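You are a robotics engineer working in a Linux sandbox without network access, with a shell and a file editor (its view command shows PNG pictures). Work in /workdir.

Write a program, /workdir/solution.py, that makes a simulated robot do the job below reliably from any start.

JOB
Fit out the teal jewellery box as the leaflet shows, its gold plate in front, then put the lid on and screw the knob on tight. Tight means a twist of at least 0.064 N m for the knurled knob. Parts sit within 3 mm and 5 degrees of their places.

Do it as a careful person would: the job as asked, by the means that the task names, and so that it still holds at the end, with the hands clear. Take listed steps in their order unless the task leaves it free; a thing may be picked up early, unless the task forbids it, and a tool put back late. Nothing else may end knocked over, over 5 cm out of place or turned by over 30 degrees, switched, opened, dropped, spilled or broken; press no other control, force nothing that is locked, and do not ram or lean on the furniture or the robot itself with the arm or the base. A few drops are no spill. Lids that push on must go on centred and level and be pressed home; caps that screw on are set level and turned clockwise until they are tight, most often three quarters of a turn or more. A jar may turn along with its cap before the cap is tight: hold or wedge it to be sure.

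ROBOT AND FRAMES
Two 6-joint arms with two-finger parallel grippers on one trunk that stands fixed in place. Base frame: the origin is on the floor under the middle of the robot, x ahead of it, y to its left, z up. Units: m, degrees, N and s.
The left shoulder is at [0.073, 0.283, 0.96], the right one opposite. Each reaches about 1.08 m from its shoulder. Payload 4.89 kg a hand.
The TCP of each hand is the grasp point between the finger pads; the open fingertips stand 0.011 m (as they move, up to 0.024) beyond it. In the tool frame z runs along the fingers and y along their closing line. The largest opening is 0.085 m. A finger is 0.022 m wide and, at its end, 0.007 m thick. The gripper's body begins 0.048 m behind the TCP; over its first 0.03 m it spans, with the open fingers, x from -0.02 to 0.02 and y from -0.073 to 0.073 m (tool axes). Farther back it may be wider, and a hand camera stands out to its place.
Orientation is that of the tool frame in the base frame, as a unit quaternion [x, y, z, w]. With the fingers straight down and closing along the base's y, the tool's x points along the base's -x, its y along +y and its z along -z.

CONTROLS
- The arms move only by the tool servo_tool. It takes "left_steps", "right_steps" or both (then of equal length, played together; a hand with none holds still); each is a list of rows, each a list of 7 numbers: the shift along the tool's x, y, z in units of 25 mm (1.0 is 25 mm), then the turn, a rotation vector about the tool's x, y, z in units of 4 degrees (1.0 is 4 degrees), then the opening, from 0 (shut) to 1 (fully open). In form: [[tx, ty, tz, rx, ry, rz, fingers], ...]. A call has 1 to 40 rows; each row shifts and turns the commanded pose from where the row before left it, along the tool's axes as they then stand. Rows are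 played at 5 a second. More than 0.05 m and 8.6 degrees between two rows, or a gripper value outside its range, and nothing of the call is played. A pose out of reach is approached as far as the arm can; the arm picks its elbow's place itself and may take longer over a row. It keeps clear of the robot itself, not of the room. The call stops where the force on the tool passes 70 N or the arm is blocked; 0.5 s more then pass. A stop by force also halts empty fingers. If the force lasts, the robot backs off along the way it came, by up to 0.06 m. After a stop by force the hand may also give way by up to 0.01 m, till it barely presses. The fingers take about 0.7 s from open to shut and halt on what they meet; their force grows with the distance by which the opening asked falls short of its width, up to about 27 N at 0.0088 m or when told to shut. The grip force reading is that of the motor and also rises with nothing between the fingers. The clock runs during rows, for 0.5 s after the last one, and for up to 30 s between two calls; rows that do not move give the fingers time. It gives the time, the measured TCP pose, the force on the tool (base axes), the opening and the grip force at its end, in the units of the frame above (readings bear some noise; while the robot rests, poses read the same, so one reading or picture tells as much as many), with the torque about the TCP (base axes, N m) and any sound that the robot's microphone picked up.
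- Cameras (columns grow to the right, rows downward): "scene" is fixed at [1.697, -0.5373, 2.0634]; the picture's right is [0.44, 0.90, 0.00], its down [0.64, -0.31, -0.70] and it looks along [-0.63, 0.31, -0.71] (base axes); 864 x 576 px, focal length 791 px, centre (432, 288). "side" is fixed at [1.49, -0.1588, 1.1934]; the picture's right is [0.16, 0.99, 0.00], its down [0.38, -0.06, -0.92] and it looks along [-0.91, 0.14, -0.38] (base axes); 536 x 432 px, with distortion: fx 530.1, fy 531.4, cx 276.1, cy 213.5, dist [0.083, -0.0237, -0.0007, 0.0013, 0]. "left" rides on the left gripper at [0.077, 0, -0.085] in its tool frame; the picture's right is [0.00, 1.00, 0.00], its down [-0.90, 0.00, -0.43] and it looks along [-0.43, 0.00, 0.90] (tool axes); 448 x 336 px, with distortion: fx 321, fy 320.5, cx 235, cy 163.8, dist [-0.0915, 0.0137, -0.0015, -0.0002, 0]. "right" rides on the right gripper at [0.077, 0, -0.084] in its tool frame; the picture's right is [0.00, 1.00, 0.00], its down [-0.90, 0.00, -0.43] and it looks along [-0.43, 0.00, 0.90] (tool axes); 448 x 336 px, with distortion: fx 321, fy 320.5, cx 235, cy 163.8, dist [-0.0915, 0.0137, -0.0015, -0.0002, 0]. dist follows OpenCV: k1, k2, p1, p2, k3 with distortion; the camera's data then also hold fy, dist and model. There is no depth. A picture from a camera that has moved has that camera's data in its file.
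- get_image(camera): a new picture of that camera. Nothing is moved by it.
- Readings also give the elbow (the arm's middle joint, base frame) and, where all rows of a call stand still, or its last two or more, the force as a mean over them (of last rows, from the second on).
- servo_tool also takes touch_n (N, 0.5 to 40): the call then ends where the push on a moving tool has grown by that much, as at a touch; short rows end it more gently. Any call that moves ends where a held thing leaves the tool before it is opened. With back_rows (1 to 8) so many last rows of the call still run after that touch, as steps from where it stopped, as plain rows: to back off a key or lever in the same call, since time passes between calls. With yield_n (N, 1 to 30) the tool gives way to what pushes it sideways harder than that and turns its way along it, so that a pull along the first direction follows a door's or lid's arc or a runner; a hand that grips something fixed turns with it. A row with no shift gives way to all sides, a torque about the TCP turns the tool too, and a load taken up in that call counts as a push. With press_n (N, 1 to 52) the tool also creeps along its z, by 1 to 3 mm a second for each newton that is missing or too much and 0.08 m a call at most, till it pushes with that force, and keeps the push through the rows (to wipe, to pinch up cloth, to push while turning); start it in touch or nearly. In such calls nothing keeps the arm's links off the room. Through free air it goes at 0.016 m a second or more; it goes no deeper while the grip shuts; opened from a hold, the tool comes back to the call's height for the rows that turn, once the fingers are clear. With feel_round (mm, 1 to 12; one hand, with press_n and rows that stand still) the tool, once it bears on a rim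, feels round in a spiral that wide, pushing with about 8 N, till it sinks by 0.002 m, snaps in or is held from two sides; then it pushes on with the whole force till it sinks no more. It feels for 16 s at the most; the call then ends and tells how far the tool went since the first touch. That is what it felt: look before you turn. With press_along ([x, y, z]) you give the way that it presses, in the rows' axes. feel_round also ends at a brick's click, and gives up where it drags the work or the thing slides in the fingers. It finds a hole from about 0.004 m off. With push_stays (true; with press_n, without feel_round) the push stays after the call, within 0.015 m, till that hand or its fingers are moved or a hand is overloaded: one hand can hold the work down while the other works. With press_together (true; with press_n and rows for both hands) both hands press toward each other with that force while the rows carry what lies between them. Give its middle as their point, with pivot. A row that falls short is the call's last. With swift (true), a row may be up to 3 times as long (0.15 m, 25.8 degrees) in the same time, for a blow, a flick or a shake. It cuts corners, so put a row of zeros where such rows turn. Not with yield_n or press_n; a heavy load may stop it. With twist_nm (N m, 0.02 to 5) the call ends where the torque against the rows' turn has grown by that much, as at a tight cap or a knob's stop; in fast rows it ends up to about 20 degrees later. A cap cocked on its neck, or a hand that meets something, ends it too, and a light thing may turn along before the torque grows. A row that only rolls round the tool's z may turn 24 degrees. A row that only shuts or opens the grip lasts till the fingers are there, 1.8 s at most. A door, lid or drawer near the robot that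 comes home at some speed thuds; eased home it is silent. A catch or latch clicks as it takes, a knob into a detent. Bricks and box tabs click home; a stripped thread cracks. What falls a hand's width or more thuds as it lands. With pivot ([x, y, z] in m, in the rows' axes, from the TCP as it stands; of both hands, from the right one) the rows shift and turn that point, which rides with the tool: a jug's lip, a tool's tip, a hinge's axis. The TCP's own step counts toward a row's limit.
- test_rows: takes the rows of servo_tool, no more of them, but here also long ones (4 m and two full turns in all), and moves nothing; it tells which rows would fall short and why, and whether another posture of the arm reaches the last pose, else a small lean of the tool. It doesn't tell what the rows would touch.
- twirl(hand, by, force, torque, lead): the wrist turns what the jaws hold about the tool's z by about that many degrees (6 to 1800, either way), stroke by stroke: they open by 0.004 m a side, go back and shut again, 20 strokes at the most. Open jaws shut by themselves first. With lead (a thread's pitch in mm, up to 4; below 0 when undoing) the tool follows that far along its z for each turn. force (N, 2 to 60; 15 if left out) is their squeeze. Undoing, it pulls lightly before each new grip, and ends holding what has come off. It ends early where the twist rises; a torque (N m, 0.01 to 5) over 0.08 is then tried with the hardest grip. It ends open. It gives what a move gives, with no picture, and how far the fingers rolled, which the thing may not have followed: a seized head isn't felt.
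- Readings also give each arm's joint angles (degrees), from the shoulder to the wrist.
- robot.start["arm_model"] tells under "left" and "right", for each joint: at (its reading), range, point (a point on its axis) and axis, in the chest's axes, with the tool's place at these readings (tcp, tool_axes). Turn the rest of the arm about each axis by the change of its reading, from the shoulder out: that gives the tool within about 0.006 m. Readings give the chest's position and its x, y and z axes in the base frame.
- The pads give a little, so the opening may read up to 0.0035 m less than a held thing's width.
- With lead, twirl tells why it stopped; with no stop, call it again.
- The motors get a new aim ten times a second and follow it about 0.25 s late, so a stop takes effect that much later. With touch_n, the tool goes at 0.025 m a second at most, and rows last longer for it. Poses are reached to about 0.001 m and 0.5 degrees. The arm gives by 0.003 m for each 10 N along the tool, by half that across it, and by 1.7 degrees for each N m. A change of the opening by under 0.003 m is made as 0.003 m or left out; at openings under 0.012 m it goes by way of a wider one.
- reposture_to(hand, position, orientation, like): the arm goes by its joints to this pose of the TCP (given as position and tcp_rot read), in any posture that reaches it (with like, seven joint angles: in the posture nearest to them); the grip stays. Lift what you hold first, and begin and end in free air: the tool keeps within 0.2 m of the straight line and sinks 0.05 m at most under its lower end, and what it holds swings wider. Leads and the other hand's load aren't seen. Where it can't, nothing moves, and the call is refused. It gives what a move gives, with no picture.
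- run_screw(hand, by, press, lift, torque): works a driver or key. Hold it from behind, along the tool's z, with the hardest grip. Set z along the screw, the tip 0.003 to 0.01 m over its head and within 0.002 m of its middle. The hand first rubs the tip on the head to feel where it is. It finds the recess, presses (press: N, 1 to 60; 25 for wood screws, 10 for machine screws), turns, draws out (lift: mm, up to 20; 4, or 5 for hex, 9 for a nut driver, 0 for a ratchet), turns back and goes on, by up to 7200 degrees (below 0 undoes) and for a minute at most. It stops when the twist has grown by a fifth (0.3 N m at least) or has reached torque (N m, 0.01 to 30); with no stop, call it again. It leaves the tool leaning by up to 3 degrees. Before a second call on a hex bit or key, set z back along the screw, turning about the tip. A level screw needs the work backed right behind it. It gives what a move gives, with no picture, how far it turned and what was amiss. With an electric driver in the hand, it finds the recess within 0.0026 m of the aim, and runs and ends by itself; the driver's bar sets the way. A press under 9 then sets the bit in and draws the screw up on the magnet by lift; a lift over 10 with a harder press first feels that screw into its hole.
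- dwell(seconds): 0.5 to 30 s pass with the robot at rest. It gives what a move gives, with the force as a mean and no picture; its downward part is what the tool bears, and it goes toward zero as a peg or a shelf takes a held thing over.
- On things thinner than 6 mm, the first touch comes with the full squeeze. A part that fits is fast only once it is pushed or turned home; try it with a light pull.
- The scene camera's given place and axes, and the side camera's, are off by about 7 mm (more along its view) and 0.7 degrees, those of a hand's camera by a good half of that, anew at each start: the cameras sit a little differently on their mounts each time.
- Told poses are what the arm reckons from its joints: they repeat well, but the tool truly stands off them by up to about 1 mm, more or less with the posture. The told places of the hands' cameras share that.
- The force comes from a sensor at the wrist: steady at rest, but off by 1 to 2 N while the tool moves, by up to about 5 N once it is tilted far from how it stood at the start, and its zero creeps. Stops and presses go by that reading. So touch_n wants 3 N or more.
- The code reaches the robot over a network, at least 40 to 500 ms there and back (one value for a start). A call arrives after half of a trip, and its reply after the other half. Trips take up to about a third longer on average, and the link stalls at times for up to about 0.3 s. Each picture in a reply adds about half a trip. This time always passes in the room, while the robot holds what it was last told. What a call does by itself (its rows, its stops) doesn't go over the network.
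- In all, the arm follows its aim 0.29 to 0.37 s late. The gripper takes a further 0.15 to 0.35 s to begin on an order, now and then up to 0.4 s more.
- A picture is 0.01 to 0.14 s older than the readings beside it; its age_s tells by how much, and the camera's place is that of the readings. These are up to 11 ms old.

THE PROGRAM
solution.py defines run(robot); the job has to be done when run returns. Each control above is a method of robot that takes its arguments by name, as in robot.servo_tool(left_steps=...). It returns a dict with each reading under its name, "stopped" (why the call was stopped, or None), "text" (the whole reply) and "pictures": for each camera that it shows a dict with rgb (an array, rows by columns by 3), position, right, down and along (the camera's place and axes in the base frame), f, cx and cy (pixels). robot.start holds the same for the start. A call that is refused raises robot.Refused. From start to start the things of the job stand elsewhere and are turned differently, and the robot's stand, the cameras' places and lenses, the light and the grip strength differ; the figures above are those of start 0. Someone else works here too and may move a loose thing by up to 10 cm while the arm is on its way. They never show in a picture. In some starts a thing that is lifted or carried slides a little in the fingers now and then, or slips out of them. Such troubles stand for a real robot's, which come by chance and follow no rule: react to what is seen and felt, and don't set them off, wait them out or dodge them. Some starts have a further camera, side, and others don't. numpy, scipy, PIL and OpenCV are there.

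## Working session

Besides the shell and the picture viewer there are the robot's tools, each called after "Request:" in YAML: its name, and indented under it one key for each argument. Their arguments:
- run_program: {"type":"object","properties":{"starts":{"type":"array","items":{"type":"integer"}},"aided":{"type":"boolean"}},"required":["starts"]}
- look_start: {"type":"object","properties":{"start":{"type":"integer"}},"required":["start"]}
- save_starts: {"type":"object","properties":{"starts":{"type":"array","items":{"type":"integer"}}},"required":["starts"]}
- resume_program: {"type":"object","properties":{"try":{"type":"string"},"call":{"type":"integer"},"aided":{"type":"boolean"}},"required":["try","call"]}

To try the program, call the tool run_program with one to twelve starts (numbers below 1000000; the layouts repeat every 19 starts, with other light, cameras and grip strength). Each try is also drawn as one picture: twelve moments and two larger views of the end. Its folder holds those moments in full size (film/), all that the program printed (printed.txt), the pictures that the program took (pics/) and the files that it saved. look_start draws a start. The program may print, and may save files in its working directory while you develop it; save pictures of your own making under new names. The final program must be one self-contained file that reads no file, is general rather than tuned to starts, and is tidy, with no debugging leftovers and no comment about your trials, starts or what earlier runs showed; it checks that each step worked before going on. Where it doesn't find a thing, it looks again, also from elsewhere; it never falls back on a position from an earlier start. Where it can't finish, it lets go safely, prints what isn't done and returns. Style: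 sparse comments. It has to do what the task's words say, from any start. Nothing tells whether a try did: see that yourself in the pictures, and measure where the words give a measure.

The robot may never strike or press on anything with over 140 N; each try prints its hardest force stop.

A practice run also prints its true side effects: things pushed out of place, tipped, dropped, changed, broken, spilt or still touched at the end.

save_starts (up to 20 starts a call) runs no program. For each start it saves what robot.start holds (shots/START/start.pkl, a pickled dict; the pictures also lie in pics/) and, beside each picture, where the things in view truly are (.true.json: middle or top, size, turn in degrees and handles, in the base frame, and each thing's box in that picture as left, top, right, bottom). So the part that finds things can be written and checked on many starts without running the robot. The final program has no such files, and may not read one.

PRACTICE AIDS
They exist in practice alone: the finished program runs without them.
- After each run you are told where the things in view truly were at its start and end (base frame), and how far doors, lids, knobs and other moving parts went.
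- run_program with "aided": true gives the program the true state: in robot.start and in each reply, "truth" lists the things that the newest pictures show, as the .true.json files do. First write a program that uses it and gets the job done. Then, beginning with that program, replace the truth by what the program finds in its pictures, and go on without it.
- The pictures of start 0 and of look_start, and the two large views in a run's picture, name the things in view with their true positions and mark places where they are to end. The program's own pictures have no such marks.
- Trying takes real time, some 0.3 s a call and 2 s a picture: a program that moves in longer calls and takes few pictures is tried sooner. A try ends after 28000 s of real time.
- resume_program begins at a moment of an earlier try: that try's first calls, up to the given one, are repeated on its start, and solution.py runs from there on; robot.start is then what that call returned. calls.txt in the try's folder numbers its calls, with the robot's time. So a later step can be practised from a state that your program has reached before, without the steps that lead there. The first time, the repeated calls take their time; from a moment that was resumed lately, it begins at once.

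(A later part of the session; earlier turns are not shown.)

View /workdir/tmp/rec_c.png

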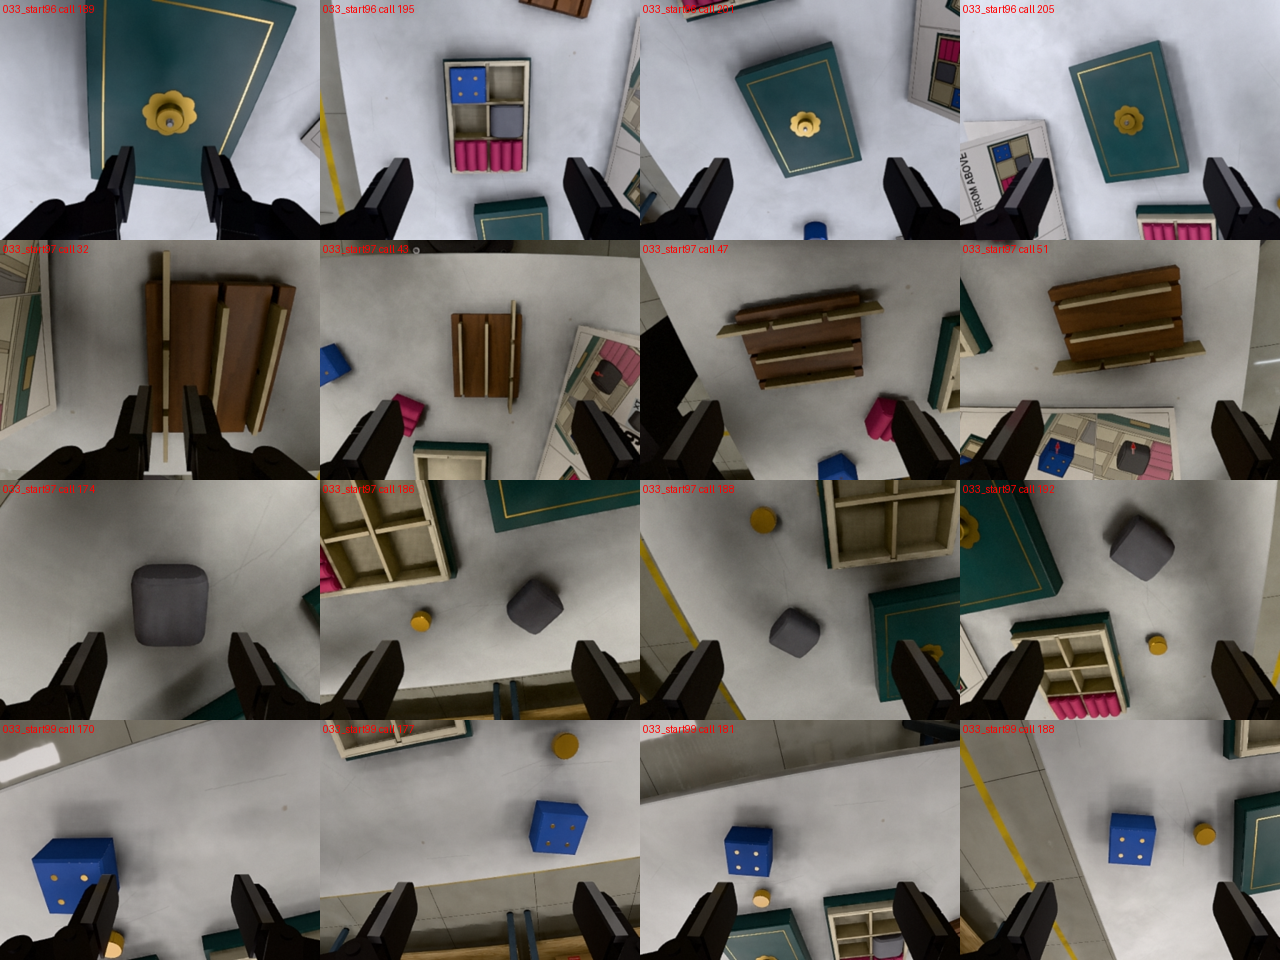

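View /workdir/tmp/rec_d.png

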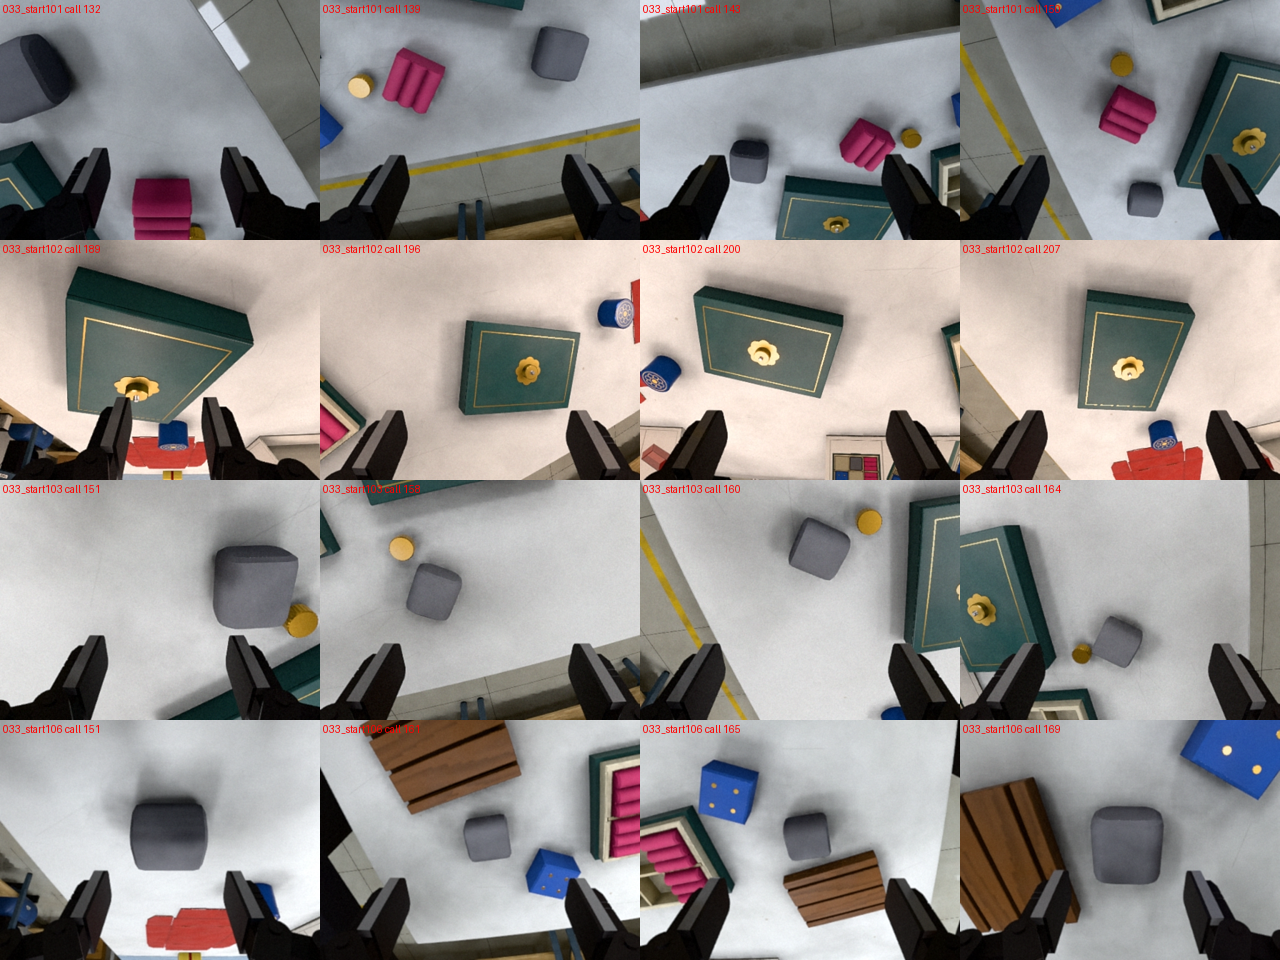

